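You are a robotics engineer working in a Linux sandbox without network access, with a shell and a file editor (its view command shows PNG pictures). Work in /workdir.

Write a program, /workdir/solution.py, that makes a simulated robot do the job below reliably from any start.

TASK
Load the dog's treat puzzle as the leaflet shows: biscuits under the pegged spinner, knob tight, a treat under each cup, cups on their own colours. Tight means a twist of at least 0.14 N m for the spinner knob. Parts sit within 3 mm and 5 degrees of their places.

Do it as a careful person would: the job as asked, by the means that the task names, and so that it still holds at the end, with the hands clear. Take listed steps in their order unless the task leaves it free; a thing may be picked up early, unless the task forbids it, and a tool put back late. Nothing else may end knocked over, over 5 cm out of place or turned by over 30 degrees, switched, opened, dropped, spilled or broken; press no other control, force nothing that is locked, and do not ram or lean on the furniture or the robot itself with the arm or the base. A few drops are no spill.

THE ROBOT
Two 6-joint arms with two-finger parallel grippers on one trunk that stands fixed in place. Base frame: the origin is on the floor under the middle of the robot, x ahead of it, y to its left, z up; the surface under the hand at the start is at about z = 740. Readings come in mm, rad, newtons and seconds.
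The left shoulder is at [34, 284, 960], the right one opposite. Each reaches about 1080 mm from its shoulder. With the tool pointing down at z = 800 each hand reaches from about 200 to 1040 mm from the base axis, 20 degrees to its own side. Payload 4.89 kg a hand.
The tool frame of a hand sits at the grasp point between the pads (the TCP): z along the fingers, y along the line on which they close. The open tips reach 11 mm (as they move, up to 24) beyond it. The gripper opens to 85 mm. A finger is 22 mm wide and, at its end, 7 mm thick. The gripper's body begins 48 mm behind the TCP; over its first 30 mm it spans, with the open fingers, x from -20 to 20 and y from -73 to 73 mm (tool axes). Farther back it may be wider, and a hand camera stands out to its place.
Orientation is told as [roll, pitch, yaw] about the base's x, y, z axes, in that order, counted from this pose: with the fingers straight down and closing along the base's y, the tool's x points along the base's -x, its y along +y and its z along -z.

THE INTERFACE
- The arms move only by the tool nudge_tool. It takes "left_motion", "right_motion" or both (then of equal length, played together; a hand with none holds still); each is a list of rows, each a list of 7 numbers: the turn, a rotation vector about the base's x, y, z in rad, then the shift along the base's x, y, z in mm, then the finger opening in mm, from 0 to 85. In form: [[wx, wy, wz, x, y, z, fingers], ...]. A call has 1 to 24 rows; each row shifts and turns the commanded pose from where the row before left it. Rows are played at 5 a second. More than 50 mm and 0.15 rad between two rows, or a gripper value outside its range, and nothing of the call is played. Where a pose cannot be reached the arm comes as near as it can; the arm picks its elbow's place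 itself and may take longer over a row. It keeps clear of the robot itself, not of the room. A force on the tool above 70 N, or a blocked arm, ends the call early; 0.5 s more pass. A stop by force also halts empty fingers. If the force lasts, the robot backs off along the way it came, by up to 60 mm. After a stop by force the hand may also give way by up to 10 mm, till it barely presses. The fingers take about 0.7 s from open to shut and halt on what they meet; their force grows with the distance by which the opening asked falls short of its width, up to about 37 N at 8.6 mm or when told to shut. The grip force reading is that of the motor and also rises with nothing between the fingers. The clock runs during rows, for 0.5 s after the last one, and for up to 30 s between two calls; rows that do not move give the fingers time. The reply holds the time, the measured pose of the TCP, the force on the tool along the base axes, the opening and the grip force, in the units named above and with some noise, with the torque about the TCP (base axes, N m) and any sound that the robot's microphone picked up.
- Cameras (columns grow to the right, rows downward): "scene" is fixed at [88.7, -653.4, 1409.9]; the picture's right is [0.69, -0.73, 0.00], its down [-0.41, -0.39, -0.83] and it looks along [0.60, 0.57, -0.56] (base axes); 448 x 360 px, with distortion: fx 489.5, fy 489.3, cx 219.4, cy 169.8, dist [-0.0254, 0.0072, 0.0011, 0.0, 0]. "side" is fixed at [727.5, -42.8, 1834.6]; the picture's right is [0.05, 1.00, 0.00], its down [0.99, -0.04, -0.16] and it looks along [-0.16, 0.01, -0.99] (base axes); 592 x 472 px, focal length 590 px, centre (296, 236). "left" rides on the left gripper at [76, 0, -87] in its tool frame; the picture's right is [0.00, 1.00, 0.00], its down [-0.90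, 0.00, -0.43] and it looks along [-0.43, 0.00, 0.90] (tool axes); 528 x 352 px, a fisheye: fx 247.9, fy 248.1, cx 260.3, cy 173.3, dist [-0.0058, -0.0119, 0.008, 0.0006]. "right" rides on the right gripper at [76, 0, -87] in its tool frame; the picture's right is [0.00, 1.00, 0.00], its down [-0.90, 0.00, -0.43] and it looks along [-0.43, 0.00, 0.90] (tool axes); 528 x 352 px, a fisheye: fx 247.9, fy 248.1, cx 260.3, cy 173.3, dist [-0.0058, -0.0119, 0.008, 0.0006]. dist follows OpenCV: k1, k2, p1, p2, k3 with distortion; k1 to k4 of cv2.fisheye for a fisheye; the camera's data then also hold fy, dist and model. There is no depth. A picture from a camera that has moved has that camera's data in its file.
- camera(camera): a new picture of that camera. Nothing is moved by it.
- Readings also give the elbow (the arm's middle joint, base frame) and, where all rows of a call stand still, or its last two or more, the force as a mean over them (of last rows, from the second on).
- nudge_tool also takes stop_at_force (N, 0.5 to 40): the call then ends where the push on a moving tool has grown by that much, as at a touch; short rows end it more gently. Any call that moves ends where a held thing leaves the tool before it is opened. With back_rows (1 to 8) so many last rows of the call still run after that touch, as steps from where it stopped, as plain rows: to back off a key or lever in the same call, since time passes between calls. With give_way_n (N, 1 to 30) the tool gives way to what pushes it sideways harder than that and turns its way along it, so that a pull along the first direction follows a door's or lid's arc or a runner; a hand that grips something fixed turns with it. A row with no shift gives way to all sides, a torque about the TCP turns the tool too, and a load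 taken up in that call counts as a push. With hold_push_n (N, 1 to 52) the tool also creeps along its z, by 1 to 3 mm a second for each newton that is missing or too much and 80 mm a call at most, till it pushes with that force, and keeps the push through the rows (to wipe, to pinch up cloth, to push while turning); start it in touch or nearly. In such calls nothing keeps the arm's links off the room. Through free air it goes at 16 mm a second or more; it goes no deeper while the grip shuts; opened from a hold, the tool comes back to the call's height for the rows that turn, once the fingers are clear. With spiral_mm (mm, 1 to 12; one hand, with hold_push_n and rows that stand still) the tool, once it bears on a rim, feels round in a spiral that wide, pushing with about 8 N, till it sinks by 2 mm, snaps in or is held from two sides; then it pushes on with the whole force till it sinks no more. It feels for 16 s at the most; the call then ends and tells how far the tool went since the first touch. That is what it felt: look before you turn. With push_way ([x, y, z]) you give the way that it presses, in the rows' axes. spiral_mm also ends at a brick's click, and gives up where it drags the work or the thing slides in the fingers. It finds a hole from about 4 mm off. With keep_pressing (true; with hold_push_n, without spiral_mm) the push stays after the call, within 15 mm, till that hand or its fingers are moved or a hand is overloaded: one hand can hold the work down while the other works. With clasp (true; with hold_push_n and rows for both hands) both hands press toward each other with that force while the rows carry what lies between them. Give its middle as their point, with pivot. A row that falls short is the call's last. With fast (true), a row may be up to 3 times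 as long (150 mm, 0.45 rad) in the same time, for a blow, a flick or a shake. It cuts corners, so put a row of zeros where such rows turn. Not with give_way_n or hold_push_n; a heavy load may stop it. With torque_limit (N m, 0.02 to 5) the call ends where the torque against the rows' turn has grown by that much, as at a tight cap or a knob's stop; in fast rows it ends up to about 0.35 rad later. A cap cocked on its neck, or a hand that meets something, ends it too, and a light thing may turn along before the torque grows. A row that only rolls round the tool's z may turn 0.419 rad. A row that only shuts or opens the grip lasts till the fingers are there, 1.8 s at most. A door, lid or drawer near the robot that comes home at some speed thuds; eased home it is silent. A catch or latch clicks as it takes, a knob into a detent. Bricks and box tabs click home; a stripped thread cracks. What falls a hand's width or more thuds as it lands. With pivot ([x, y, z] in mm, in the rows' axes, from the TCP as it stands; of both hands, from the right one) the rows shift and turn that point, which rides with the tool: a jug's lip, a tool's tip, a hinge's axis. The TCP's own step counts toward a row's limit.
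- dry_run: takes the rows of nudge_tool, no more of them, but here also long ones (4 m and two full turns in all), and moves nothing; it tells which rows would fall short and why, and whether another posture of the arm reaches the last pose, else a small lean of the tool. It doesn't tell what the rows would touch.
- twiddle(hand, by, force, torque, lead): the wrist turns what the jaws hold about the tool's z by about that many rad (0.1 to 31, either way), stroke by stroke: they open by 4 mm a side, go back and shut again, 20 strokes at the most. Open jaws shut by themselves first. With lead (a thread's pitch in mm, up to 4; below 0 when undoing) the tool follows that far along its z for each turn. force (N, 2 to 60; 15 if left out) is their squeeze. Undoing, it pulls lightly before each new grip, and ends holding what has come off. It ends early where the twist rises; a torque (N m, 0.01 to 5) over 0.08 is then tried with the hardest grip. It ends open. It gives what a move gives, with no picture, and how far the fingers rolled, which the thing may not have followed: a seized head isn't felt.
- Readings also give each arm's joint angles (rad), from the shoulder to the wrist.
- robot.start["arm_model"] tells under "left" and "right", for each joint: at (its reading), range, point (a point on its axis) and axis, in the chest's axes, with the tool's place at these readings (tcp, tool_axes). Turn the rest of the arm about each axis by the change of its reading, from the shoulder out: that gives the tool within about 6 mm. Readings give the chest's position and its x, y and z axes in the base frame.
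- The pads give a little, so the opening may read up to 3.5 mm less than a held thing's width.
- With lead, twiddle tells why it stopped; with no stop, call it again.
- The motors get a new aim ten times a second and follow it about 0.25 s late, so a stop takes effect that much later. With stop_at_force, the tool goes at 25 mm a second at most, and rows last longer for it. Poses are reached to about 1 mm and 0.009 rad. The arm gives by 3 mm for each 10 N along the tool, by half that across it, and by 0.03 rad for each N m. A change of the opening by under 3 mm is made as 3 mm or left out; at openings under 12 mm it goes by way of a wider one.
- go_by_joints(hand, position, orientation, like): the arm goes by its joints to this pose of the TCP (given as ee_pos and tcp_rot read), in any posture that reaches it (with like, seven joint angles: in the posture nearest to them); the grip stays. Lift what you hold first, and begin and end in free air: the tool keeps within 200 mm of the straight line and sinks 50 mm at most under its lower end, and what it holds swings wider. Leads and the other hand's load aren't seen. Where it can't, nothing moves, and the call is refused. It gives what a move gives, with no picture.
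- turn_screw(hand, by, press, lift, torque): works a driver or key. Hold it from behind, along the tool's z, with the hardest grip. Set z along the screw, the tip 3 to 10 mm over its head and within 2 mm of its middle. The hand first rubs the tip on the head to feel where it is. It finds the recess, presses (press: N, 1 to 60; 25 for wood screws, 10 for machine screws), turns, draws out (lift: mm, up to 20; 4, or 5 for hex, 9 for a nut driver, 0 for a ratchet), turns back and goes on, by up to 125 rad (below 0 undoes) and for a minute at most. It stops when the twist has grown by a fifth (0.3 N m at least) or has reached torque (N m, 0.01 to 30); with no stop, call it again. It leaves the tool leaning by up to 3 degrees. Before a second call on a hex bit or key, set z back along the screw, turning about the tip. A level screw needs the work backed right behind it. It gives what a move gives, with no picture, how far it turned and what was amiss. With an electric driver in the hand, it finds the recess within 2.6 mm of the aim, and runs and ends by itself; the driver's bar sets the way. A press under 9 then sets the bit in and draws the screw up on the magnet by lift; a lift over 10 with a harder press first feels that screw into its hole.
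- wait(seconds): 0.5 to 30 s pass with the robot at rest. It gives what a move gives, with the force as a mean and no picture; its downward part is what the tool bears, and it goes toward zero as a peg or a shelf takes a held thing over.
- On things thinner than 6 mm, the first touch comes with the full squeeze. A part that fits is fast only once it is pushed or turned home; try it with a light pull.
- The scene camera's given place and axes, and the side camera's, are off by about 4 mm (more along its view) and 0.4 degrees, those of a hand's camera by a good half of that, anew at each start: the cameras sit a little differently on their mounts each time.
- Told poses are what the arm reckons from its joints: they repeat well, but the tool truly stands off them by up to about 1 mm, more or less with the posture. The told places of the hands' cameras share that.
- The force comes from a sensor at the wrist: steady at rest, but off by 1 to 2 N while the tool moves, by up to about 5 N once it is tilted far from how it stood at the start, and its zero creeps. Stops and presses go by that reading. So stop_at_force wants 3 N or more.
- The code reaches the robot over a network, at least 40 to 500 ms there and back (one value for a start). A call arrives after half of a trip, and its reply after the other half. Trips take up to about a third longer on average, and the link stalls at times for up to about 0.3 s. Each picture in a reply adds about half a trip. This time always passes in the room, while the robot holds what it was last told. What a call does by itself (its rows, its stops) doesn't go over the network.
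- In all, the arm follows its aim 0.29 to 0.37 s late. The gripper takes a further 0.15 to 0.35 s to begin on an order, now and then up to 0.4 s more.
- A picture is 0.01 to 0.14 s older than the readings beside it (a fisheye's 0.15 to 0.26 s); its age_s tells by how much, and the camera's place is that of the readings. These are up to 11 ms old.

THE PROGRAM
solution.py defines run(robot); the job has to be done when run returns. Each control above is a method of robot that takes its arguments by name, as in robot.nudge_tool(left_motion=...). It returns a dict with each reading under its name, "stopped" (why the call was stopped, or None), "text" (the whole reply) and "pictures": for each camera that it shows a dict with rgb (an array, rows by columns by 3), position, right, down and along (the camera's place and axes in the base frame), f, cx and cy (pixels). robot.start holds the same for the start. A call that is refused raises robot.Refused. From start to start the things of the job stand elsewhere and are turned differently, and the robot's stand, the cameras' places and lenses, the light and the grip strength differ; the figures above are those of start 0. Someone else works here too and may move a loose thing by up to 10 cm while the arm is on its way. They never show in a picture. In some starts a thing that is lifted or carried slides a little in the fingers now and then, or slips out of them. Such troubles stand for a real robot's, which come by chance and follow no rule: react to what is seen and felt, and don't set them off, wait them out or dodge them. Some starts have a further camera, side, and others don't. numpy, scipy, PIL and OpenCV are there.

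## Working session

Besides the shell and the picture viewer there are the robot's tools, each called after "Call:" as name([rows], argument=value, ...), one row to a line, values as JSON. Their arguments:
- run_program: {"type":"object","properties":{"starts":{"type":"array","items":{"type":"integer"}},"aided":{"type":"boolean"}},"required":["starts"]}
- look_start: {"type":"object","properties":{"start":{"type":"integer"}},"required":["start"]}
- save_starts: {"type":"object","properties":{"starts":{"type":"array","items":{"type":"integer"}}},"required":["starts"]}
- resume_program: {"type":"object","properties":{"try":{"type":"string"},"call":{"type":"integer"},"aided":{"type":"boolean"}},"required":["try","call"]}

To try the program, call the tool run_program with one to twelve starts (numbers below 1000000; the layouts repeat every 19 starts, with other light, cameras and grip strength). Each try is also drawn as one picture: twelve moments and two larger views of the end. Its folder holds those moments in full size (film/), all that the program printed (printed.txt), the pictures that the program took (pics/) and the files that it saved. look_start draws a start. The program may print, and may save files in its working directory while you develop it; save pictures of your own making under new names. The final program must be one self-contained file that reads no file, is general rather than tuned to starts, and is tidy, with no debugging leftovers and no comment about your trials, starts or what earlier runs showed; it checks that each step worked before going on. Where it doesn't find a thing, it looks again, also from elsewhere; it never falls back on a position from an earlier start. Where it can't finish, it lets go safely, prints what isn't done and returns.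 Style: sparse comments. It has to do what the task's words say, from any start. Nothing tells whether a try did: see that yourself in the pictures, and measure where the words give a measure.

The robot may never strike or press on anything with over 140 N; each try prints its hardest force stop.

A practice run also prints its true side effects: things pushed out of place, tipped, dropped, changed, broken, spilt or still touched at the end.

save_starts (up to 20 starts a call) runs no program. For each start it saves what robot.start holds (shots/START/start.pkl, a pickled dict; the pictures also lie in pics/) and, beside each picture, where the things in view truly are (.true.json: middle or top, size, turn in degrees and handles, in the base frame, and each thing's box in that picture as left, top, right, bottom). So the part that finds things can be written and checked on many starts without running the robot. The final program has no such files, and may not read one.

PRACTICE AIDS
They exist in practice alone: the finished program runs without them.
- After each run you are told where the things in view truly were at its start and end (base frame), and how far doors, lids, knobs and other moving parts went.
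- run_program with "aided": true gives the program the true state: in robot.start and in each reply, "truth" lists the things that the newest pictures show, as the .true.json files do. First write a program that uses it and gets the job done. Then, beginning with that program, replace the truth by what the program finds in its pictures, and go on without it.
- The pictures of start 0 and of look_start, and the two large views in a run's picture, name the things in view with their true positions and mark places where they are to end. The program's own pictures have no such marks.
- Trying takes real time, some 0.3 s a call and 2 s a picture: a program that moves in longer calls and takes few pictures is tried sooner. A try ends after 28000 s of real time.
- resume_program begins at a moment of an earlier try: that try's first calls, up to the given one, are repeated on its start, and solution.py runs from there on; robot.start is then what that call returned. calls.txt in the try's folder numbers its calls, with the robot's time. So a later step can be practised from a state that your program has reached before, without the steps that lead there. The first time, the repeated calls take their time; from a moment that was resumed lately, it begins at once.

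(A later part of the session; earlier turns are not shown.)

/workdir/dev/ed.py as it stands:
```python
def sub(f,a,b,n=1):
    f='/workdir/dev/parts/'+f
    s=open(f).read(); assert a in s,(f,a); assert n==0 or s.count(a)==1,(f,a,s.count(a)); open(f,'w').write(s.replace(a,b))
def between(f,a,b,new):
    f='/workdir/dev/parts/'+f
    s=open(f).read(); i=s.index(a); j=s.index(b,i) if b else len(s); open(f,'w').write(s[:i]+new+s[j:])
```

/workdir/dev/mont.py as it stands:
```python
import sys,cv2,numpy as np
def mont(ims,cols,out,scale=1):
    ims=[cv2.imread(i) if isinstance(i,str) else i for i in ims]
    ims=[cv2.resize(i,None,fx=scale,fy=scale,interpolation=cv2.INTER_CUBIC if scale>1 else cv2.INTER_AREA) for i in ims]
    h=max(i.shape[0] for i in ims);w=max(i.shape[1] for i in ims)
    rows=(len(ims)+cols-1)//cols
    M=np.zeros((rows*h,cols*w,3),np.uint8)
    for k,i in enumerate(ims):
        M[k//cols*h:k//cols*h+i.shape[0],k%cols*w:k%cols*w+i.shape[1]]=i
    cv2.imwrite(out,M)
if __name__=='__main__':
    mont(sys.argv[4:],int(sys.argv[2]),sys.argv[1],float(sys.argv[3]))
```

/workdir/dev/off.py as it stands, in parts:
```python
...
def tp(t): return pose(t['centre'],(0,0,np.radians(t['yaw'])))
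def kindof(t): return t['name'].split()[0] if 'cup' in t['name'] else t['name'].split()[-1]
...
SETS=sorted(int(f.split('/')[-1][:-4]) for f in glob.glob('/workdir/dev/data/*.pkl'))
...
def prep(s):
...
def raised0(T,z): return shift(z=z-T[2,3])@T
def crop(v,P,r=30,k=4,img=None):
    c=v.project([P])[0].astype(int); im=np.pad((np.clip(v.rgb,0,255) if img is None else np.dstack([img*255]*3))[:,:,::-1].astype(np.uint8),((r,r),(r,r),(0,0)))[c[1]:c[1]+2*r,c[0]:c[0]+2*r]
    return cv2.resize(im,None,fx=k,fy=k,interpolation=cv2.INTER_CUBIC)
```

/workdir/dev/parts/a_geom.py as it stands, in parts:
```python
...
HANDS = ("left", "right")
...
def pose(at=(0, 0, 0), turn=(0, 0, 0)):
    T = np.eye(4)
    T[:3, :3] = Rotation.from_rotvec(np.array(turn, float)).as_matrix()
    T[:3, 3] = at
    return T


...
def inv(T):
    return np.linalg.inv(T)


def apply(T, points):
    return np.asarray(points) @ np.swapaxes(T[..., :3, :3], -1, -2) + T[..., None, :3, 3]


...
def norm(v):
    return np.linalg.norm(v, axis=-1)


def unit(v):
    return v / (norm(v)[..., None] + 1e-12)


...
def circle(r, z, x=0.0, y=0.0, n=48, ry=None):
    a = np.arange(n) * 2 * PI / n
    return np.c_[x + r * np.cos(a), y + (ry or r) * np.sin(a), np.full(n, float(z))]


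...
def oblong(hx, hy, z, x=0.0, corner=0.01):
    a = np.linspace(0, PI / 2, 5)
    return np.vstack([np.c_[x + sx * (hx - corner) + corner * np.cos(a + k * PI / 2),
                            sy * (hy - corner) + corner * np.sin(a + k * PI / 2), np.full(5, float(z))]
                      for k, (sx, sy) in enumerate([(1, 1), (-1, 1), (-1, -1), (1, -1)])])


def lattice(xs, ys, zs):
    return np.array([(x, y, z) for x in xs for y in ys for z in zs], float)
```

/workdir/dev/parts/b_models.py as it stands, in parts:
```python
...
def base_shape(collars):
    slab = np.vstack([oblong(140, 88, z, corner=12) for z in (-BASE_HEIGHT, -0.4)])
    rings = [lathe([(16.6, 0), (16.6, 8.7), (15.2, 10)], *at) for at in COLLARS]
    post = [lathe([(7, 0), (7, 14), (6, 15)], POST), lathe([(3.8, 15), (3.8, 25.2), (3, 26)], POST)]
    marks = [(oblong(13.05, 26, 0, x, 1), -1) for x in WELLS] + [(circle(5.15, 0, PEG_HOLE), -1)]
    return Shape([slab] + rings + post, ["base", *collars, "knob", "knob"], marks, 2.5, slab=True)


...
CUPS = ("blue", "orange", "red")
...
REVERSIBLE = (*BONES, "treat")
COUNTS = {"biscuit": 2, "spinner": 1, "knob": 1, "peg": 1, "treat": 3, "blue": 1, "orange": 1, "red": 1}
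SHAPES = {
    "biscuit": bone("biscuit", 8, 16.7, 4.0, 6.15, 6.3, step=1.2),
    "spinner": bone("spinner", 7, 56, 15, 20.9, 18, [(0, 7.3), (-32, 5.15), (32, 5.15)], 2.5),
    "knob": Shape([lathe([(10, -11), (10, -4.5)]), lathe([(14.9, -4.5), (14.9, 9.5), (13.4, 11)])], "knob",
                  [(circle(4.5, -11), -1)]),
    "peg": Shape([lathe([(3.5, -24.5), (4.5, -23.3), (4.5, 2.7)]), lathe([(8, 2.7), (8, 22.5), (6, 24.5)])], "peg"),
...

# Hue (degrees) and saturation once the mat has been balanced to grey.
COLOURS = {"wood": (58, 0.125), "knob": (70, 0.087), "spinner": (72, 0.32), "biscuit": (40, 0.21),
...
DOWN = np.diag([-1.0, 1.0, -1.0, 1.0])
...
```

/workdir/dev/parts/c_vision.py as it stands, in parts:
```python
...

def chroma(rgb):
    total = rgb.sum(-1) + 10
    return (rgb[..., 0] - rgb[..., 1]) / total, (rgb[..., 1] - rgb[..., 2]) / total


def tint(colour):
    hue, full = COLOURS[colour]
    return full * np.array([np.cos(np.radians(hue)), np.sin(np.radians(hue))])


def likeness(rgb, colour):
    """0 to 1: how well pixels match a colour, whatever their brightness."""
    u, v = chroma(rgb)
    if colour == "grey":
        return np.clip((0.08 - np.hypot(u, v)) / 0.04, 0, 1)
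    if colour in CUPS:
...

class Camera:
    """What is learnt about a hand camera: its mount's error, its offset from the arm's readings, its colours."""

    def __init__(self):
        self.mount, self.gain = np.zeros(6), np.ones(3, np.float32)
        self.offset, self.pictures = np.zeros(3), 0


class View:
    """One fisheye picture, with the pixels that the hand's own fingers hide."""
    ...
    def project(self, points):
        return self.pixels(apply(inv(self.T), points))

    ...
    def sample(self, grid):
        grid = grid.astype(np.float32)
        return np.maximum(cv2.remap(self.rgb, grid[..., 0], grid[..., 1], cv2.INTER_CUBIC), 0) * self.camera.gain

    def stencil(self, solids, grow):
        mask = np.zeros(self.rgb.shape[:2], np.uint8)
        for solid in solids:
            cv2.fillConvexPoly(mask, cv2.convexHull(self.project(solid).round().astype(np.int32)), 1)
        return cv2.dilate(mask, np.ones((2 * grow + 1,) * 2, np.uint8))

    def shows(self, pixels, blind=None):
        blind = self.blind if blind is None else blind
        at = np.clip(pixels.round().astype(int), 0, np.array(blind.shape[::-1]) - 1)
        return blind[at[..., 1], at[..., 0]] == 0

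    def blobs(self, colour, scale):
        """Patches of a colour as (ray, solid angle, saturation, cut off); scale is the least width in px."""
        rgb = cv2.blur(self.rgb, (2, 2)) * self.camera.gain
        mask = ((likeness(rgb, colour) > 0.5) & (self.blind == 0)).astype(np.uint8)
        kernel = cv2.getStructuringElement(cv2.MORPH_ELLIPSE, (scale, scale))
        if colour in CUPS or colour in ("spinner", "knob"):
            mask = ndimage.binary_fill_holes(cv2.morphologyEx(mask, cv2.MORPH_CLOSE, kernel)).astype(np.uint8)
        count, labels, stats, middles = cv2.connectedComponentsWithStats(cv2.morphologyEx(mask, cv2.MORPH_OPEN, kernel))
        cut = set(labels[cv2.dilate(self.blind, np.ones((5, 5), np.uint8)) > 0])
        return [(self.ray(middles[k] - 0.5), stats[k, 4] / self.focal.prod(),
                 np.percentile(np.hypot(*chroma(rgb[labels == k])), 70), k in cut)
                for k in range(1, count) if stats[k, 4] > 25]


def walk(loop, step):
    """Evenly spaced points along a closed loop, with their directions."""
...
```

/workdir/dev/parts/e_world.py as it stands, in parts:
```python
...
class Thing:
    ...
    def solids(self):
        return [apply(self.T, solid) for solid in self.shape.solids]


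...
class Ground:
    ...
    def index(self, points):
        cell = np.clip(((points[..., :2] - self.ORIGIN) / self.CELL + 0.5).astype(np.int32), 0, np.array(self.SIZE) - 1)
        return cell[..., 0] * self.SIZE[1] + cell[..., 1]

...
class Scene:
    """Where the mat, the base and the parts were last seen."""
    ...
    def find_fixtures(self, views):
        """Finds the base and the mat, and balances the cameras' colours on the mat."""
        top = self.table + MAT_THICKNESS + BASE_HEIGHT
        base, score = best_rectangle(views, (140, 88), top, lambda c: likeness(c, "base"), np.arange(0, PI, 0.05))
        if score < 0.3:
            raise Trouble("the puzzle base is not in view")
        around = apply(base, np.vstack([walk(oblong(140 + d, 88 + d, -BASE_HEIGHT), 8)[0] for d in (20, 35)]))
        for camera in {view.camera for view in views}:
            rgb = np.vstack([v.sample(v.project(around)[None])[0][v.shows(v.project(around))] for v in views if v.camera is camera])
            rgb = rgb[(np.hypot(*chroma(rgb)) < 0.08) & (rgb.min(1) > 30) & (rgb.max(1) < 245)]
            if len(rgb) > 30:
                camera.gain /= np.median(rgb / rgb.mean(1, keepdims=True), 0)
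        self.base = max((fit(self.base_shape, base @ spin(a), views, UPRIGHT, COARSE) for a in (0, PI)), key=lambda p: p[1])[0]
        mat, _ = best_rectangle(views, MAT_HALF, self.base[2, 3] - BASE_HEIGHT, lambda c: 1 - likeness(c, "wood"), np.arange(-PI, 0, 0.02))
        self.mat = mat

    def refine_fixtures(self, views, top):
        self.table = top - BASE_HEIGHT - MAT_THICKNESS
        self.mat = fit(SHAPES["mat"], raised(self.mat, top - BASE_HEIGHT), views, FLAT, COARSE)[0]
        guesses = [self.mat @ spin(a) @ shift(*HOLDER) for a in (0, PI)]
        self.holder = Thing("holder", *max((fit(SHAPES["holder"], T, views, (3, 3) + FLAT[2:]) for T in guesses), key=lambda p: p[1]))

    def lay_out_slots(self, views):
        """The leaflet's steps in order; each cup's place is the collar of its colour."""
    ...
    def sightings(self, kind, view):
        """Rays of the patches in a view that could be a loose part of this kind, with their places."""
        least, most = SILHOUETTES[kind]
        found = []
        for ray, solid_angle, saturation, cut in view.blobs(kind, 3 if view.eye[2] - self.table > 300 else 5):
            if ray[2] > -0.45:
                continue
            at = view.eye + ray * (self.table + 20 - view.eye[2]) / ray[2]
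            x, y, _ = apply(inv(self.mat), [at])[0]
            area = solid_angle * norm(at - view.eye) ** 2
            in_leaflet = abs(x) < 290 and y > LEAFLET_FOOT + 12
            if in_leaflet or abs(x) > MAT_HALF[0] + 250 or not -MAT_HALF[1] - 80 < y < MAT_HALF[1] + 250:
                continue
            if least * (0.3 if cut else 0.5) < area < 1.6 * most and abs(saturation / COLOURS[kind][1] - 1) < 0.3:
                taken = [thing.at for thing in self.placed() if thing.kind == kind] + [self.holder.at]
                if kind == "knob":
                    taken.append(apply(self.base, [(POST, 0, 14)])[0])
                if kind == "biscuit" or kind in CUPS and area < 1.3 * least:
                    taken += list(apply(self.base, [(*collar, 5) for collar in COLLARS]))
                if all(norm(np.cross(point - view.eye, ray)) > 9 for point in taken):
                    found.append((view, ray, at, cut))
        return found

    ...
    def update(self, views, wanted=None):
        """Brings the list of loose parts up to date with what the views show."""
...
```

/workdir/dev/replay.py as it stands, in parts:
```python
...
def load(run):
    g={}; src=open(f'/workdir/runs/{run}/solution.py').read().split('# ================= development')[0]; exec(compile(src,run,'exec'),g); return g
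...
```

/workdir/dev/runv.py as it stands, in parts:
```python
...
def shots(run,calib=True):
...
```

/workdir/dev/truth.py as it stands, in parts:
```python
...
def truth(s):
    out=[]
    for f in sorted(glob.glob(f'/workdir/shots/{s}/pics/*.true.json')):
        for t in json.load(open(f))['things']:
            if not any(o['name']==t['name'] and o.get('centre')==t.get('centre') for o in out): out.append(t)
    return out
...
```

```bash
cd /workdir/dev; cat > t21.py <<'E'
from runv import *
import sys
ims=[]
for run in sys.argv[2:]:
    kind=sys.argv[1]
    sc,S,cams=shots(run)
    P=[np.array(t['centre']) for t in S[0].truth if kindof(t)==kind and 'centre' in t][0]
    for s in sorted(S[:6],key=lambda s:norm(s.v.eye-P))[:2]:
        v=s.v; rgb=v.rgb*v.camera.gain
        ims+= [crop(v,P,75,2),crop(v,P,75,2,likeness(rgb,kind))]
        c=v.project([P])[0].astype(int); px=rgb[c[1]-4:c[1]+12:5,c[0]+6]
        u,w=chroma(px); print(run,px.mean(0),np.degrees(np.arctan2(w,u)),np.hypot(u,w),[(b[1]*norm(v.eye-P)**2,b[2]) for b in v.blobs(kind,3)][:4])
mont(ims,4,'/workdir/v/a.png')
E
python t21.py spinner 012_start37 012_start22 012_start27
```

```text
012_start37 [259.64 244.05  93.05] [85.13 74.08 85.   89.55] [0.26 0.24 0.25 0.25] [(np.float64(140.64672796963896), np.float32(0.257702)), (np.float64(166.21886032775515), np.float32(0.25836208)), (np.float64(127.86066179058089), np.float32(0.29343125)), (np.float64(99.73131619665308), np.float32(0.263537))]
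012_start37 [270.75 278.08 138.64] [88.04 91.8  94.96 97.53] [0.22 0.2  0.2  0.19] [(np.float64(132.30239106854103), np.float32(0.24758236))]
012_start22 [253.67 226.4   95.16] [78.89 79.13 79.75 74.  ] [0.23 0.24 0.23 0.21] [(np.float64(4865.621082356627), np.float32(0.24672145)), (np.float64(61.331358180965886), np.float32(0.2473217))]
012_start22 [nan nan nan] [] [] [(np.float64(1520.5827334182532), np.float32(0.23310494)), (np.float64(111.20318877144618), np.float32(0.28825307))]
012_start27 [203.25 161.88  42.98] [71.04 70.37 71.67 70.14] [0.31 0.29 0.31 0.29] [(np.float64(7760.543867768967), np.float32(0.31582677))]
012_start27 [178.34 142.66  36.98] [72.32 71.43 71.39 69.59] [0.33 0.3  0.33 0.25] [(np.float64(7447.703513817403), np.float32(0.32535076))]/workdir/dev/t21.py:12: RuntimeWarning: Mean of empty slice.
  u,w=chroma(px); print(run,px.mean(0),np.degrees(np.arctan2(w,u)),np.hypot(u,w),[(b[1]*norm(v.eye-P)**2,b[2]) for b in v.blobs(kind,3)][:4])
numpy/_core/_methods.py:136: RuntimeWarning: invalid value encountered in divide
  ret = um.true_divide(
```

View /workdir/v/a.png

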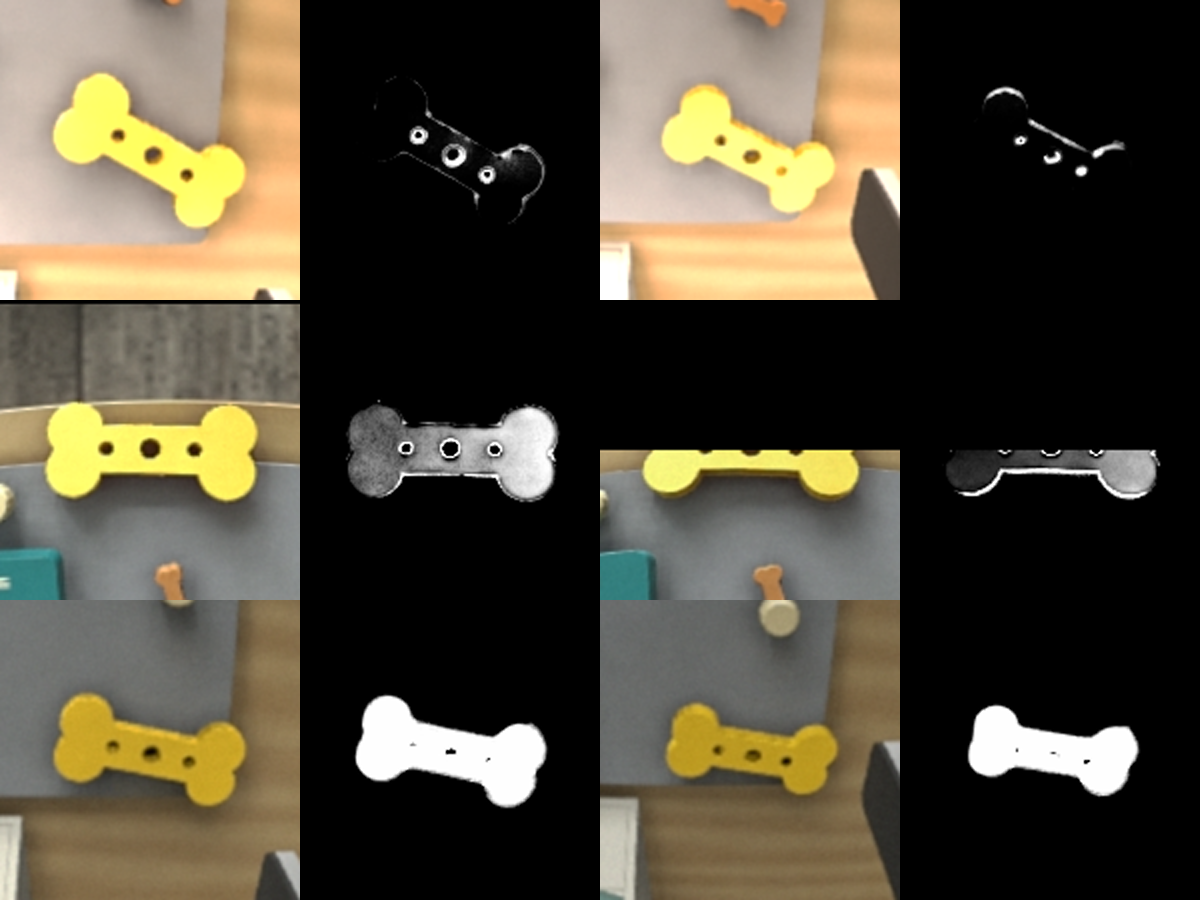

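Call:
save_starts(starts=[1000,1001,1002,1003,1004,1005,1006,1007,1008,1009,1010,1011,1012,1013,1014,1015,1016,1017,1018,1019])

```text
shots/1000: start.pkl, pics/000_scene.true.json, pics/000_right.true.json, pics/000_left.true.json, pics/000_side.true.json
shots/1001: start.pkl, pics/000_scene.true.json, pics/000_right.true.json, pics/000_left.true.json, pics/000_side.true.json
shots/1002: start.pkl, pics/000_scene.true.json, pics/000_right.true.json, pics/000_left.true.json, pics/000_side.true.json
shots/1003: start.pkl, pics/000_scene.true.json, pics/000_right.true.json, pics/000_left.true.json, pics/000_side.true.json
shots/1004: start.pkl, pics/000_scene.true.json, pics/000_right.true.json, pics/000_left.true.json, pics/000_side.true.json
shots/1005: start.pkl, pics/000_scene.true.json, pics/000_right.true.json, pics/000_left.true.json, pics/000_side.true.json
shots/1006: start.pkl, pics/000_scene.true.json, pics/000_right.true.json, pics/000_left.true.json, pics/000_side.true.json
shots/1007: start.pkl, pics/000_scene.true.json, pics/000_right.true.json, pics/000_left.true.json, pics/000_side.true.json
shots/1008: start.pkl, pics/000_scene.true.json, pics/000_right.true.json, pics/000_left.true.json, pics/000_side.true.json
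shots/1009: start.pkl, pics/000_scene.true.json, pics/000_right.true.json, pics/000_left.true.json, pics/000_side.true.json
shots/1010: start.pkl, pics/000_scene.true.json, pics/000_right.true.json, pics/000_left.true.json, pics/000_side.true.json
shots/1011: start.pkl, pics/000_scene.true.json, pics/000_right.true.json, pics/000_left.true.json, pics/000_side.true.json
shots/1012: start.pkl, pics/000_scene.true.json, pics/000_right.true.json, pics/000_left.true.json, pics/000_side.true.json
shots/1013: start.pkl, pics/000_scene.true.json, pics/000_right.true.json, pics/000_left.true.json, pics/000_side.true.json
shots/1014: start.pkl, pics/000_scene.true.json, pics/000_right.true.json, pics/000_left.true.json, pics/000_side.true.json
shots/1015: start.pkl, pics/000_scene.true.json, pics/000_right.true.json, pics/000_left.true.json, pics/000_side.true.json
shots/1016: start.pkl, pics/000_scene.true.json, pics/000_right.true.json, pics/000_left.true.json, pics/000_side.true.json
shots/1017: start.pkl, pics/000_scene.true.json, pics/000_right.true.json, pics/000_left.true.json, pics/000_side.true.json
shots/1018: start.pkl, pics/000_scene.true.json, pics/000_right.true.json, pics/000_left.true.json, pics/000_side.true.json
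shots/1019: start.pkl, pics/000_scene.true.json, pics/000_right.true.json, pics/000_left.true.json, pics/000_side.true.json
```

```bash
cd /workdir; cat dev/truth.py; ls shots/1000 shots/1000/pics
```

```text
import json,glob,pickle,numpy as np
def truth(s):
    out=[]
    for f in sorted(glob.glob(f'/workdir/shots/{s}/pics/*.true.json')):
        for t in json.load(open(f))['things']:
            if not any(o['name']==t['name'] and o.get('centre')==t.get('centre') for o in out): out.append(t)
    return out
if __name__=='__main__':
    import sys
    for s in sys.argv[1:]:
        d=pickle.load(open(f'/workdir/shots/{s}/start.pkl','rb'))
        print('==',s,list(d['pictures']),d['left_ee_pos'],d['right_ee_pos'],d['left_tcp_rot'],d['right_tcp_rot'],d['chest position'])
        print('  '+'; '.join(f"{t['name'].split()[0] if 'cup' in t['name'] else t['name'].split()[-1]} {int(t['centre'][0])},{int(t['centre'][1])},{int(t['centre'][2])} y{int(t['yaw'])}"+(f" T{t['tilt']}" if t['tilt'] else '') for t in sorted(truth(s),key=lambda t:t['name'])))
shots/1000:
pics
start.pkl

shots/1000/pics:
000_left.json
000_left.png
000_left.true.json
000_right.json
000_right.png
000_right.true.json
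000_scene.json
000_scene.png
000_scene.true.json
000_side.json
000_side.png
000_side.true.json
```

Call:
save_starts(starts=[1020,1021,1022,1023,1024,1025,1026,1027,1028,1029,1030,1031,1032,1033,1034,1035,1036,1037,1038,1039])

```text
shots/1020: start.pkl, pics/000_scene.true.json, pics/000_right.true.json, pics/000_left.true.json, pics/000_side.true.json
shots/1021: start.pkl, pics/000_scene.true.json, pics/000_right.true.json, pics/000_left.true.json, pics/000_side.true.json
shots/1022: start.pkl, pics/000_scene.true.json, pics/000_right.true.json, pics/000_left.true.json, pics/000_side.true.json
shots/1023: start.pkl, pics/000_scene.true.json, pics/000_right.true.json, pics/000_left.true.json, pics/000_side.true.json
shots/1024: start.pkl, pics/000_scene.true.json, pics/000_right.true.json, pics/000_left.true.json, pics/000_side.true.json
shots/1025: start.pkl, pics/000_scene.true.json, pics/000_right.true.json, pics/000_left.true.json, pics/000_side.true.json
shots/1026: start.pkl, pics/000_scene.true.json, pics/000_right.true.json, pics/000_left.true.json, pics/000_side.true.json
shots/1027: start.pkl, pics/000_scene.true.json, pics/000_right.true.json, pics/000_left.true.json, pics/000_side.true.json
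shots/1028: start.pkl, pics/000_scene.true.json, pics/000_right.true.json, pics/000_left.true.json, pics/000_side.true.json
shots/1029: start.pkl, pics/000_scene.true.json, pics/000_right.true.json, pics/000_left.true.json, pics/000_side.true.json
shots/1030: start.pkl, pics/000_scene.true.json, pics/000_right.true.json, pics/000_left.true.json, pics/000_side.true.json
shots/1031: start.pkl, pics/000_scene.true.json, pics/000_right.true.json, pics/000_left.true.json, pics/000_side.true.json
shots/1032: start.pkl, pics/000_scene.true.json, pics/000_right.true.json, pics/000_left.true.json, pics/000_side.true.json
shots/1033: start.pkl, pics/000_scene.true.json, pics/000_right.true.json, pics/000_left.true.json, pics/000_side.true.json
shots/1034: start.pkl, pics/000_scene.true.json, pics/000_right.true.json, pics/000_left.true.json, pics/000_side.true.json
shots/1035: start.pkl, pics/000_scene.true.json, pics/000_right.true.json, pics/000_left.true.json, pics/000_side.true.json
shots/1036: start.pkl, pics/000_scene.true.json, pics/000_right.true.json, pics/000_left.true.json, pics/000_side.true.json
shots/1037: start.pkl, pics/000_scene.true.json, pics/000_right.true.json, pics/000_left.true.json, pics/000_side.true.json
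shots/1038: start.pkl, pics/000_scene.true.json, pics/000_right.true.json, pics/000_left.true.json, pics/000_side.true.json
shots/1039: start.pkl, pics/000_scene.true.json, pics/000_right.true.json, pics/000_left.true.json, pics/000_side.true.json
```

Call:
save_starts(starts=[1040,1041,1042,1043,1044,1045,1046,1047,1048,1049,1050,1051,1052,1053,1054,1055,1056,1057,1058,1059])

```text
shots/1040: start.pkl, pics/000_scene.true.json, pics/000_right.true.json, pics/000_left.true.json, pics/000_side.true.json
shots/1041: start.pkl, pics/000_scene.true.json, pics/000_right.true.json, pics/000_left.true.json, pics/000_side.true.json
shots/1042: start.pkl, pics/000_scene.true.json, pics/000_right.true.json, pics/000_left.true.json, pics/000_side.true.json
shots/1043: start.pkl, pics/000_scene.true.json, pics/000_right.true.json, pics/000_left.true.json, pics/000_side.true.json
shots/1044: start.pkl, pics/000_scene.true.json, pics/000_right.true.json, pics/000_left.true.json, pics/000_side.true.json
shots/1045: start.pkl, pics/000_scene.true.json, pics/000_right.true.json, pics/000_left.true.json, pics/000_side.true.json
shots/1046: start.pkl, pics/000_scene.true.json, pics/000_right.true.json, pics/000_left.true.json, pics/000_side.true.json
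shots/1047: start.pkl, pics/000_scene.true.json, pics/000_right.true.json, pics/000_left.true.json, pics/000_side.true.json
shots/1048: start.pkl, pics/000_scene.true.json, pics/000_right.true.json, pics/000_left.true.json, pics/000_side.true.json
shots/1049: start.pkl, pics/000_scene.true.json, pics/000_right.true.json, pics/000_left.true.json, pics/000_side.true.json
shots/1050: start.pkl, pics/000_scene.true.json, pics/000_right.true.json, pics/000_left.true.json, pics/000_side.true.json
shots/1051: start.pkl, pics/000_scene.true.json, pics/000_right.true.json, pics/000_left.true.json, pics/000_side.true.json
shots/1052: start.pkl, pics/000_scene.true.json, pics/000_right.true.json, pics/000_left.true.json, pics/000_side.true.json
shots/1053: start.pkl, pics/000_scene.true.json, pics/000_right.true.json, pics/000_left.true.json, pics/000_side.true.json
shots/1054: start.pkl, pics/000_scene.true.json, pics/000_right.true.json, pics/000_left.true.json, pics/000_side.true.json
shots/1055: start.pkl, pics/000_scene.true.json, pics/000_right.true.json, pics/000_left.true.json, pics/000_side.true.json
shots/1056: start.pkl, pics/000_scene.true.json, pics/000_right.true.json, pics/000_left.true.json, pics/000_side.true.json
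shots/1057: start.pkl, pics/000_scene.true.json, pics/000_right.true.json, pics/000_left.true.json, pics/000_side.true.json
shots/1058: start.pkl, pics/000_scene.true.json, pics/000_right.true.json, pics/000_left.true.json, pics/000_side.true.json
shots/1059: start.pkl, pics/000_scene.true.json, pics/000_right.true.json, pics/000_left.true.json, pics/000_side.true.json
```

```bash
cd /workdir/dev; cat > px2.py <<'E'
from runv import *
import json
out={}
def add(k,tag,raw,gain):
    if len(raw): out.setdefault(k,[]).append((tag,raw[np.random.permutation(len(raw))[:60]],gain.copy()))
def harvest(tag,v,raw,tr,gain,shrink):
    objs=[(kindof(t),t) for t in tr if 'centre' in t and kindof(t) in COUNTS]
    masks={}
    for j,(k,t) in enumerate(objs):
        masks[j]=v.stencil([apply(tp(t),s) for s in SHAPES[k].solids],0)
    base=[t for t in tr if 'base' in t['name']]; mat=[t for t in tr if 'mat' in t['name']]
    allm=sum(masks.values())+v.blind*0 if masks else v.blind*0
    bm=v.stencil([apply(raised0(tp(base[0]),776),base_shape(CUPS).solids[0])],0) if base else v.blind*0
    for j,(k,t) in enumerate(objs):
        P=np.array(t['centre']); d=norm(P-v.eye)
        if d>480 or unit(v.eye-P)[2]<0.55 or t['tilt']>12 or P[2]>780 and k!='peg' and shrink>2.5: continue
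        e=max(int(round(shrink*248/d)),1)+1
        m=cv2.erode(masks[j],np.ones((2*e+1,)*2,np.uint8))
        if k=='peg': m=cv2.erode(v.stencil([apply(tp(t),SHAPES[k].solids[1])],0),np.ones((2*e+1,)*2,np.uint8))
        if k in CUPS: m&=1-v.stencil([apply(tp(t),circle(12,18))],e)
        if k=='spinner': m&=1-v.stencil([apply(tp(t),circle(8,7,x)) for x in (-32,0,32)],e)
        m=(m>0)&(v.blind==0)&(allm<2)
        if base and P[2]<776 and norm((inv(tp(base[0]))@np.r_[P,1])[:2]/[140,88])<1.8: m&=bm==0
        if base and P[2]>760 and k=='biscuit': continue
        add(k,tag,raw[m],gain)
    grow=cv2.dilate(np.uint8(allm>0),np.ones((15,15),np.uint8))|v.blind
    def pts(k,P):
        px=v.project(P); ok=v.shows(px,grow)&(norm(P-v.eye)<450); px=px[ok].round().astype(int); add(k,tag,raw[px[:,1],px[:,0]],gain)
    if base:
        B=raised0(tp(base[0]),776); pts('base',apply(B,np.vstack([lattice(np.arange(-130,60,6),[-45,45],[0]),lattice([-130,55],np.arange(-50,50,6),[0])])))
    if mat:
        M=raised0(tp(mat[0]),740)
        P=apply(M,np.vstack([lattice(np.arange(-350,350,10),[-175],[0]),lattice([-410,410,-440,440],np.arange(-140,140,10),[0])]))
        pts('wood',P)
def gain_of(v,tr):
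    b=[t for t in tr if 'base' in t['name']]
    if not b: return None
    G=apply(raised0(tp(b[0]),776),np.vstack([walk(oblong(140+d,88+d,-28),8)[0] for d in (20,35)]))
    px=v.sample(v.project(G)[None])[0][v.shows(v.project(G))]; px=px[(np.hypot(*chroma(px))<.08)&(px.min(1)>30)&(px.max(1)<245)]
    return 1/np.median(px/px.mean(1,keepdims=True),0) if len(px)>25 else None
for s in sorted(os.listdir('/workdir/shots')):
    st=pickle.load(open(f'/workdir/shots/{s}/start.pkl','rb')); tr=truth(s)
    for h in HANDS:
        T=pose(st[h+'_ee_pos'],Rotation.from_euler('xyz',st[h+'_tcp_rot']).as_rotvec())@DOWN
        v=View(st['pictures'][h],Camera(),T,85); g=gain_of(v,tr)
        if g is not None: harvest(s,v,np.array(st['pictures'][h]['rgb']),tr,g,3.5)
for run in sorted(glob.glob('/workdir/runs/01[12]_*')):
    sc,S,cams=shots(run.split('/')[-1])
    for s in S:
        if s.w>80: harvest(run[-7:],s.v,cv2.imdecode(s.pic['rgb'],1),s.truth,s.v.camera.gain,1.5)
pickle.dump(out,open('px2.pkl','wb')); print({k:len(v) for k,v in out.items()})
E
python px2.py; cat > px3.py <<'E'
from off import *
D=pickle.load(open('px2.pkl','rb'))
col={'wood':(120,160,200),'knob':(255,255,255),'spinner':(0,255,255),'biscuit':(0,200,0),'orange':(0,128,255),'treat':(200,0,200),'red':(0,0,255),'blue':(255,0,0),'peg':(255,100,160),'base':(200,200,0)}
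ims=[]
for lo,hi in ((0,70),(70,150),(150,205),(205,235),(235,250),(250,256)):
    im=np.zeros((520,600,3),np.uint8); k=800
    for x in np.arange(-.3,.5,.1): cv2.line(im,(int(230+k*x),0),(int(230+k*x),520),(50,50,50) if abs(x)>.01 else (120,120,120)); cv2.line(im,(0,int(300-k*x)),(600,int(300-k*x)),(50,50,50) if abs(x)>.01 else (120,120,120))
    for kind,L in D.items():
        for tag,raw,g in L:
            raw=raw.astype(float); m=(raw.max(1)>=lo)&(raw.max(1)<hi)
            if m.sum()<4: continue
            rgb=(raw+np.maximum(raw-190,0)**2/130)*g; u,v=chroma(rgb[m])
            cv2.circle(im,(int(230+k*np.median(u)),int(300-k*np.median(v))),1,col[kind],-1)
    cv2.putText(im,f'{lo}-{hi}',(5,20),0,.6,(255,255,255)); ims.append(im)
mont(ims,3,'/workdir/v/a.png')
E
python px3.py
```

```text
{'biscuit': 400, 'spinner': 413, 'treat': 817, 'knob': 381, 'base': 713, 'wood': 701, 'red': 238, 'peg': 232, 'blue': 143, 'orange': 292}
```

View /workdir/v/a.png

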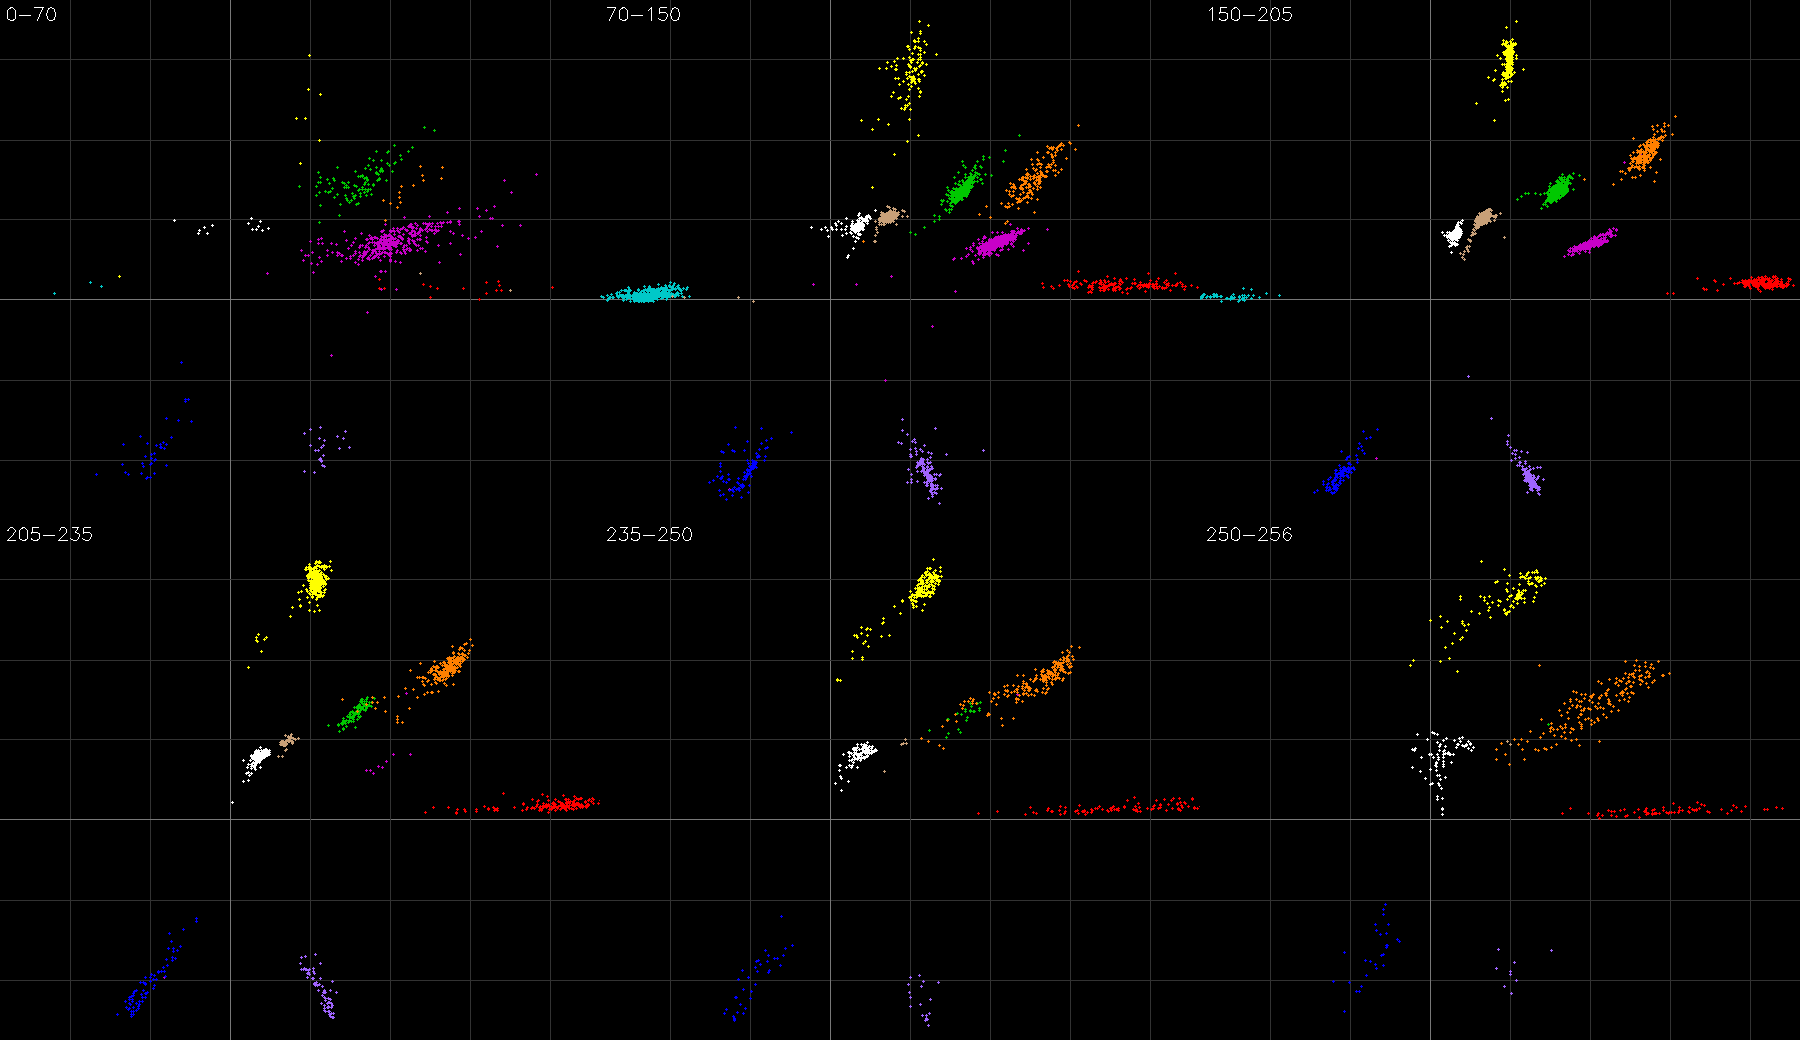

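```bash
cd /workdir/dev; cp -r parts /tmp/parts_old; cat t8.py; cat > px4.py <<'E'
from off import *
D=pickle.load(open('px2.pkl','rb'))
names=list(D)
print(' '*8,*[n[:6].rjust(6) for n in names],'  recall by sample (p1,p5,p50)')
for kind,L in D.items():
    row=[]
    for c in names:
        row.append([np.mean(likeness((raw+np.maximum(raw.astype(float)-190,0)**2/130)*g,c)>.5) for tag,raw,g in L if len(raw)>8])
    own=np.array(row[names.index(kind)])
    print(kind.ljust(8),*[f'{np.mean(r):6.3f}' for r in row],'  ',np.percentile(own,[1,5,50]),(own<.5).sum(),len(own))
E
python px4.py
```

```text
from off import *
import off,sys
off.note=lambda *a:None
for s in SETS:
    log,cams,tr=prep(s); sv=[e['v'] for e in log if e['tag']=='survey']; t0=time.time()
    for c in cams.values(): c.gain[:]=1
    sc=Scene(); sc.find_fixtures(sv); sc.refine_fixtures(sv,776); sc.lay_out_slots(sv); sc.update(sv)
    print(s,'base',sc.base[:3,3],'mat',sc.mat[:2,3],round(np.degrees(heading(sc.mat)),1),'holder',(inv(sc.mat)@sc.holder.T)[:2,3],round(sc.holder.score,2),[x.kind for x in sc.slots[-3:]],round(time.time()-t0,1),'s')
    def cmp(things):
        o=[]
        for th in things:
            t=min((t for t in tr if kindof(t)==th.kind),key=lambda t:norm(th.at-t['centre'])); d=norm(th.at-t['centre']); tl=np.degrees(np.arccos(th.T[2,2]))
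            o.append(f"{th.kind[:4]} {th.score:.2f}"+(f" d{d:.0f}" if d>3.5 else '')+(f" t{tl:.0f}/{t['tilt']}" if abs(tl-t['tilt'])>7 else ''))
        return '; '.join(o)
    print('  ',len(sc.things),cmp(sc.things))
    P=[e for e in log if e['tag'][0]=='part']; got=[]; t0=time.time(); n=[]
    for a,b in zip(P[::2],P[1::2]):
        w=min(sc.things,key=lambda th:norm(th.at-a['tag'][2])); sc.update([a['v'],b['v']],w); got.append(min(sc.things,key=lambda th:norm(th.at-a['tag'][2]))); n.append(len(sc.things))
    print('  ',n,cmp(got),round(time.time()-t0,1),'s')
         biscui spinne  treat   knob   base   wood    red    peg   blue orange   recall by sample (p1,p5,p50)
biscuit   0.979  0.000  0.000  0.000  0.000  0.007  0.000  0.000  0.000  0.431    [0.78 0.88 1.  ] 0 395
spinner   0.000  0.939  0.000  0.000  0.000  0.003  0.000  0.000  0.000  0.000    [0.18 0.57 1.  ] 15 412
treat     0.002  0.000  0.967  0.001  0.001  0.001  0.005  0.000  0.001  0.011    [0.49 0.79 1.  ] 9 814
knob      0.000  0.000  0.000  0.911  0.000  0.902  0.000  0.000  0.000  0.000    [0.11 0.45 1.  ] 22 376
base      0.000  0.000  0.000  0.000  1.000  0.000  0.000  0.000  0.000  0.000    [1. 1. 1.] 0 681
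wood      0.000  0.000  0.000  0.013  0.007  0.988  0.000  0.000  0.000  0.000    [0.64 0.94 1.  ] 2 652
red       0.000  0.000  0.000  0.000  0.000  0.000  0.988  0.000  0.000  0.000    [0.83 0.95 1.  ] 0 236
peg       0.000  0.000  0.000  0.000  0.000  0.000  0.000  0.984  0.000  0.000    [0.71 0.9  1.  ] 1 228
blue      0.000  0.000  0.000  0.000  0.001  0.000  0.000  0.000  0.965  0.000    [0.69 0.84 1.  ] 0 143
orange    0.256  0.000  0.041  0.002  0.000  0.013  0.000  0.000  0.000  0.961    [0.72 0.83 0.98] 1 289
```

```bash
cd /workdir/dev; cat > t22.py <<'E'
from runv import *
import off,sys
from multiprocessing import Pool
off.note=lambda *a:None
def cmp(things,tr):
    o=[];hit=set()
    for th in things:
        c=[(norm(th.at-t['centre']),i) for i,t in enumerate(tr) if 'centre' in t and kindof(t)==th.kind]
        d,i=min(c) if c else (999,0); t=tr[i]; tl=np.degrees(np.arccos(np.clip(th.T[2,2],-1,1)))
        if d<12: hit.add(i)
        bad=d>4.5 or min(abs(tl-t['tilt']),abs(180-tl-t['tilt']) if th.kind in REVERSIBLE else 999)>12 or th.score<0.62
        if bad: o.append(f"{th.kind} {th.score:.2f}"+(f" d{d:.0f}" if d>4.5 else '')+(f" t{tl:.0f}/{t['tilt']}" if abs(tl-t['tilt'])>12 and d<12 else '')+(f" at {th.at}" if d>12 else ''))
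    o+=['MISSED '+kindof(t) for i,t in enumerate(tr) if 'centre' in t and kindof(t) in COUNTS and i not in hit]
    return f"n{len(things)} mean {np.mean([t.score for t in things]):.2f} "+'; '.join(o)
def one(run):
    t0=time.time()
    if isinstance(run,int):
        log,cams,tr=prep(run); sv=[e['v'] for e in log if e['tag']=='survey']
        for c in cams.values(): c.gain[:]=1
        sc=Scene(); sc.find_fixtures(sv); sc.refine_fixtures(sv,776); sc.lay_out_slots(sv); sc.update(sv); s=cmp(sc.things,tr)
        P=[e for e in log if e['tag'][0]=='part']
        for a,b in zip(P[::2],P[1::2]):
            w=min(sc.things,key=lambda th:norm(th.at-a['tag'][2])); sc.update([a['v'],b['v']],w)
        return f"{run} {s} | {cmp(sc.things,tr)} holder {sc.holder.score:.2f} {time.time()-t0:.0f}s"
    sc,S,cams=shots(run); sc.update([s.v for s in S[:6]])
    tr=list({(t['name'],tuple(t['centre'])):t for s in S[:6] for t in s.truth if 'centre' in t}.values())
    return f"{run} {cmp(sc.things,tr)} cal {min(q for _,q in sc.cal.values()):.2f} holder {sc.holder.score:.2f}"
if __name__=='__main__':
    runs=sys.argv[1:] or SETS+[r.split('/')[-2] for r in sorted(glob.glob('/workdir/runs/01[12]_*/log.pkl'))]
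    with Pool(2) as p:
        for l in p.imap(one,runs): print(l,flush=True)
E
python - <<'E'
from ed import *
between('b_models.py','# Hue (degrees)','DOWN =','''# Chroma (red-green, green-blue) from pale to deep, and its spread, once the mat is balanced to grey.
COLOURS = {"grey": ((0, 0), (0.001, 0), 0.06), "wood": ((0.04, 0.07), (0.085, 0.11), 0.03),
           "knob": ((0.008, 0.06), (0.032, 0.088), 0.021), "spinner": ((0.035, 0.21), (0.11, 0.32), 0.06),
           "biscuit": ((0.135, 0.12), (0.19, 0.16), 0.03), "treat": ((0.16, 0.058), (0.26, 0.09), 0.03),
           "orange": ((0.23, 0.14), (0.3, 0.21), 0.035), "red": ((0.28, 0.018), (0.46, 0.02), 0.04),
           "blue": ((-0.08, -0.15), (-0.14, -0.24), 0.06), "peg": ((0.095, -0.16), (0.13, -0.24), 0.06),
           "base": ((-0.14, 0), (-0.3, 0.005), 0.05)}
GLARE = {"orange": (0.11, 0.09), "red": (0.17, 0.01), "blue": (-0.05, -0.1), "knob": (0.006, 0.04)}

''')
between('c_vision.py','def chroma(rgb)','class Camera','''def chroma(rgb):
    return -np.diff(rgb) / (rgb.sum(-1, keepdims=True) + 10)


def likeness(rgb, colour):
    """0 to 1: how well pixels match a colour, in shade or in glare."""
    pale, deep, spread = map(np.float32, COLOURS[colour])
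    if colour in GLARE:
        pale = pale + (np.float32(GLARE[colour]) - pale) * np.clip((rgb.max(-1, keepdims=True) - 215) / 30, 0, 1)
    offset, way = chroma(rgb) - pale, deep - pale
    along = np.clip((offset * way).sum(-1) / (way * way).sum(-1), 0, 1)
    return 0.5 ** (norm(offset - along[..., None] * way) / (spread + 1 / (rgb.sum(-1) + 30))) ** 4


''')
sub('c_vision.py','''"""Patches of a colour as (ray, solid angle, saturation, cut off); scale is the least width in px."""''','''"""Patches of a colour as (ray, solid angle, cut off); scale is the least width in px."""''')
sub('c_vision.py','''stats[k, 4] / self.focal.prod(),
                 np.percentile(np.hypot(*chroma(rgb[labels == k])), 70), k in cut)
                for k''','''stats[k, 4] / self.focal.prod(), k in cut)
                for k''')
sub('e_world.py','solid_angle, saturation, cut in','solid_angle, cut in')
sub('e_world.py',' and abs(saturation / COLOURS[kind][1] - 1) < 0.3:',':')
sub('e_world.py','np.hypot(*chroma(rgb)) < 0.08','norm(chroma(rgb)) < 0.08')
E
sed -i 's/np.hypot(\*chroma(px))/norm(chroma(px))/' off.py px2.py; sed -i 's/u,v=chroma(rgb\[m\])/u,v=chroma(rgb[m]).T/' px3.py; python px4.py; time python t22.py
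```

```text
         biscui spinne  treat   knob   base   wood    red    peg   blue orange   recall by sample (p1,p5,p50)
biscuit   0.978  0.000  0.000  0.000  0.000  0.009  0.000  0.000  0.000  0.072    [0.8 0.9 1. ] 0 395
spinner   0.000  0.989  0.000  0.000  0.000  0.001  0.000  0.000  0.000  0.000    [0.84 0.96 1.  ] 0 412
treat     0.001  0.000  0.966  0.001  0.002  0.003  0.003  0.000  0.002  0.006    [0.52 0.8  1.  ] 8 814
knob      0.000  0.000  0.000  0.946  0.000  0.929  0.000  0.000  0.000  0.000    [0.13 0.65 1.  ] 13 376
base      0.000  0.000  0.000  0.000  1.000  0.000  0.000  0.000  0.000  0.000    [1. 1. 1.] 0 681
wood      0.000  0.000  0.000  0.014  0.007  0.991  0.000  0.000  0.000  0.002    [0.64 1.   1.  ] 2 652
red       0.000  0.000  0.000  0.000  0.000  0.000  0.984  0.000  0.000  0.000    [0.8  0.93 1.  ] 1 236
peg       0.000  0.000  0.000  0.000  0.000  0.000  0.000  0.990  0.000  0.000    [0.84 0.91 1.  ] 0 228
blue      0.000  0.000  0.000  0.000  0.001  0.000  0.000  0.000  0.992  0.000    [0.89 0.95 1.  ] 0 143
orange    0.150  0.000  0.023  0.002  0.001  0.022  0.000  0.000  0.000  0.964    [0.73 0.87 0.98] 1 289
3 n11 mean 0.85 blue 0.78 t178/0 | n11 mean 0.86  holder 0.78 21s
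4 n11 mean 0.86  | n12 mean 0.78 blue 0.45; blue 0.44 d99 at [ 800.8  -222.02  763.46] holder 0.79 24s
5 n11 mean 0.83 treat 0.75 t10/90; biscuit 0.74 t13/0 | n11 mean 0.85  holder 0.78 27s
8 n11 mean 0.86 peg 0.89 d5; biscuit 0.73 d5; orange 0.61 | n11 mean 0.85  holder 0.74 19s
9 n11 mean 0.89  | n11 mean 0.91  holder 0.78 23s
16 n11 mean 0.82 orange 0.62 t177/0 | n11 mean 0.83  holder 0.59 22s
17 n11 mean 0.84 biscuit 0.63 d6 | n11 mean 0.86  holder 0.75 21s
18 n11 mean 0.83  | n11 mean 0.85  holder 0.83 19s
011_start0 n11 mean 0.90 treat 0.92 t17/0 cal 0.86 holder 0.36
011_start4 n11 mean 0.90 treat 0.82 t8/90 cal 0.90 holder 0.72
012_start19 n11 mean 0.86 treat 0.93 t15/0; orange 0.68 d5 t178/0 cal 0.86 holder 0.79
012_start20 n11 mean 0.86 treat 0.53 t101/0 cal 0.88 holder 0.61
012_start21 n11 mean 0.87 treat 0.79 t13/0 cal 0.85 holder 0.55
012_start22 n11 mean 0.87 biscuit 0.79 t104/0 cal 0.89 holder 0.46
012_start24 n11 mean 0.87 treat 0.80 t10/90 cal 0.86 holder 0.64
012_start25 n11 mean 0.82 red 0.74 d5 t177/0; orange 0.65 d5 t178/0 cal 0.83 holder 0.68
012_start27 n11 mean 0.88 treat 0.82 t14/0; biscuit 0.76 d6 cal 0.85 holder 0.62
012_start28 n11 mean 0.83 orange 0.69 t177/0; blue 0.66 t159/22 cal 0.89 holder 0.64
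012_start29 n11 mean 0.83 biscuit 0.87 t13/0; biscuit 0.74 t103/23 cal 0.87 holder 0.65
012_start34 n11 mean 0.89 treat 0.78 t78/90 cal 0.88 holder 0.62
012_start35 n12 mean 0.86 knob 0.78 t16/0; orange 0.68 t177/0; biscuit 0.56 d256 at [ 820.56 -192.    786.51] cal 0.88 holder 0.80
012_start37 n12 mean 0.83 knob 0.47 d469 at [1203.42  392.35  760.24] cal 0.89 holder 0.61
real	2m39.645s
user	4m59.168s
sys	0m3.430s
```

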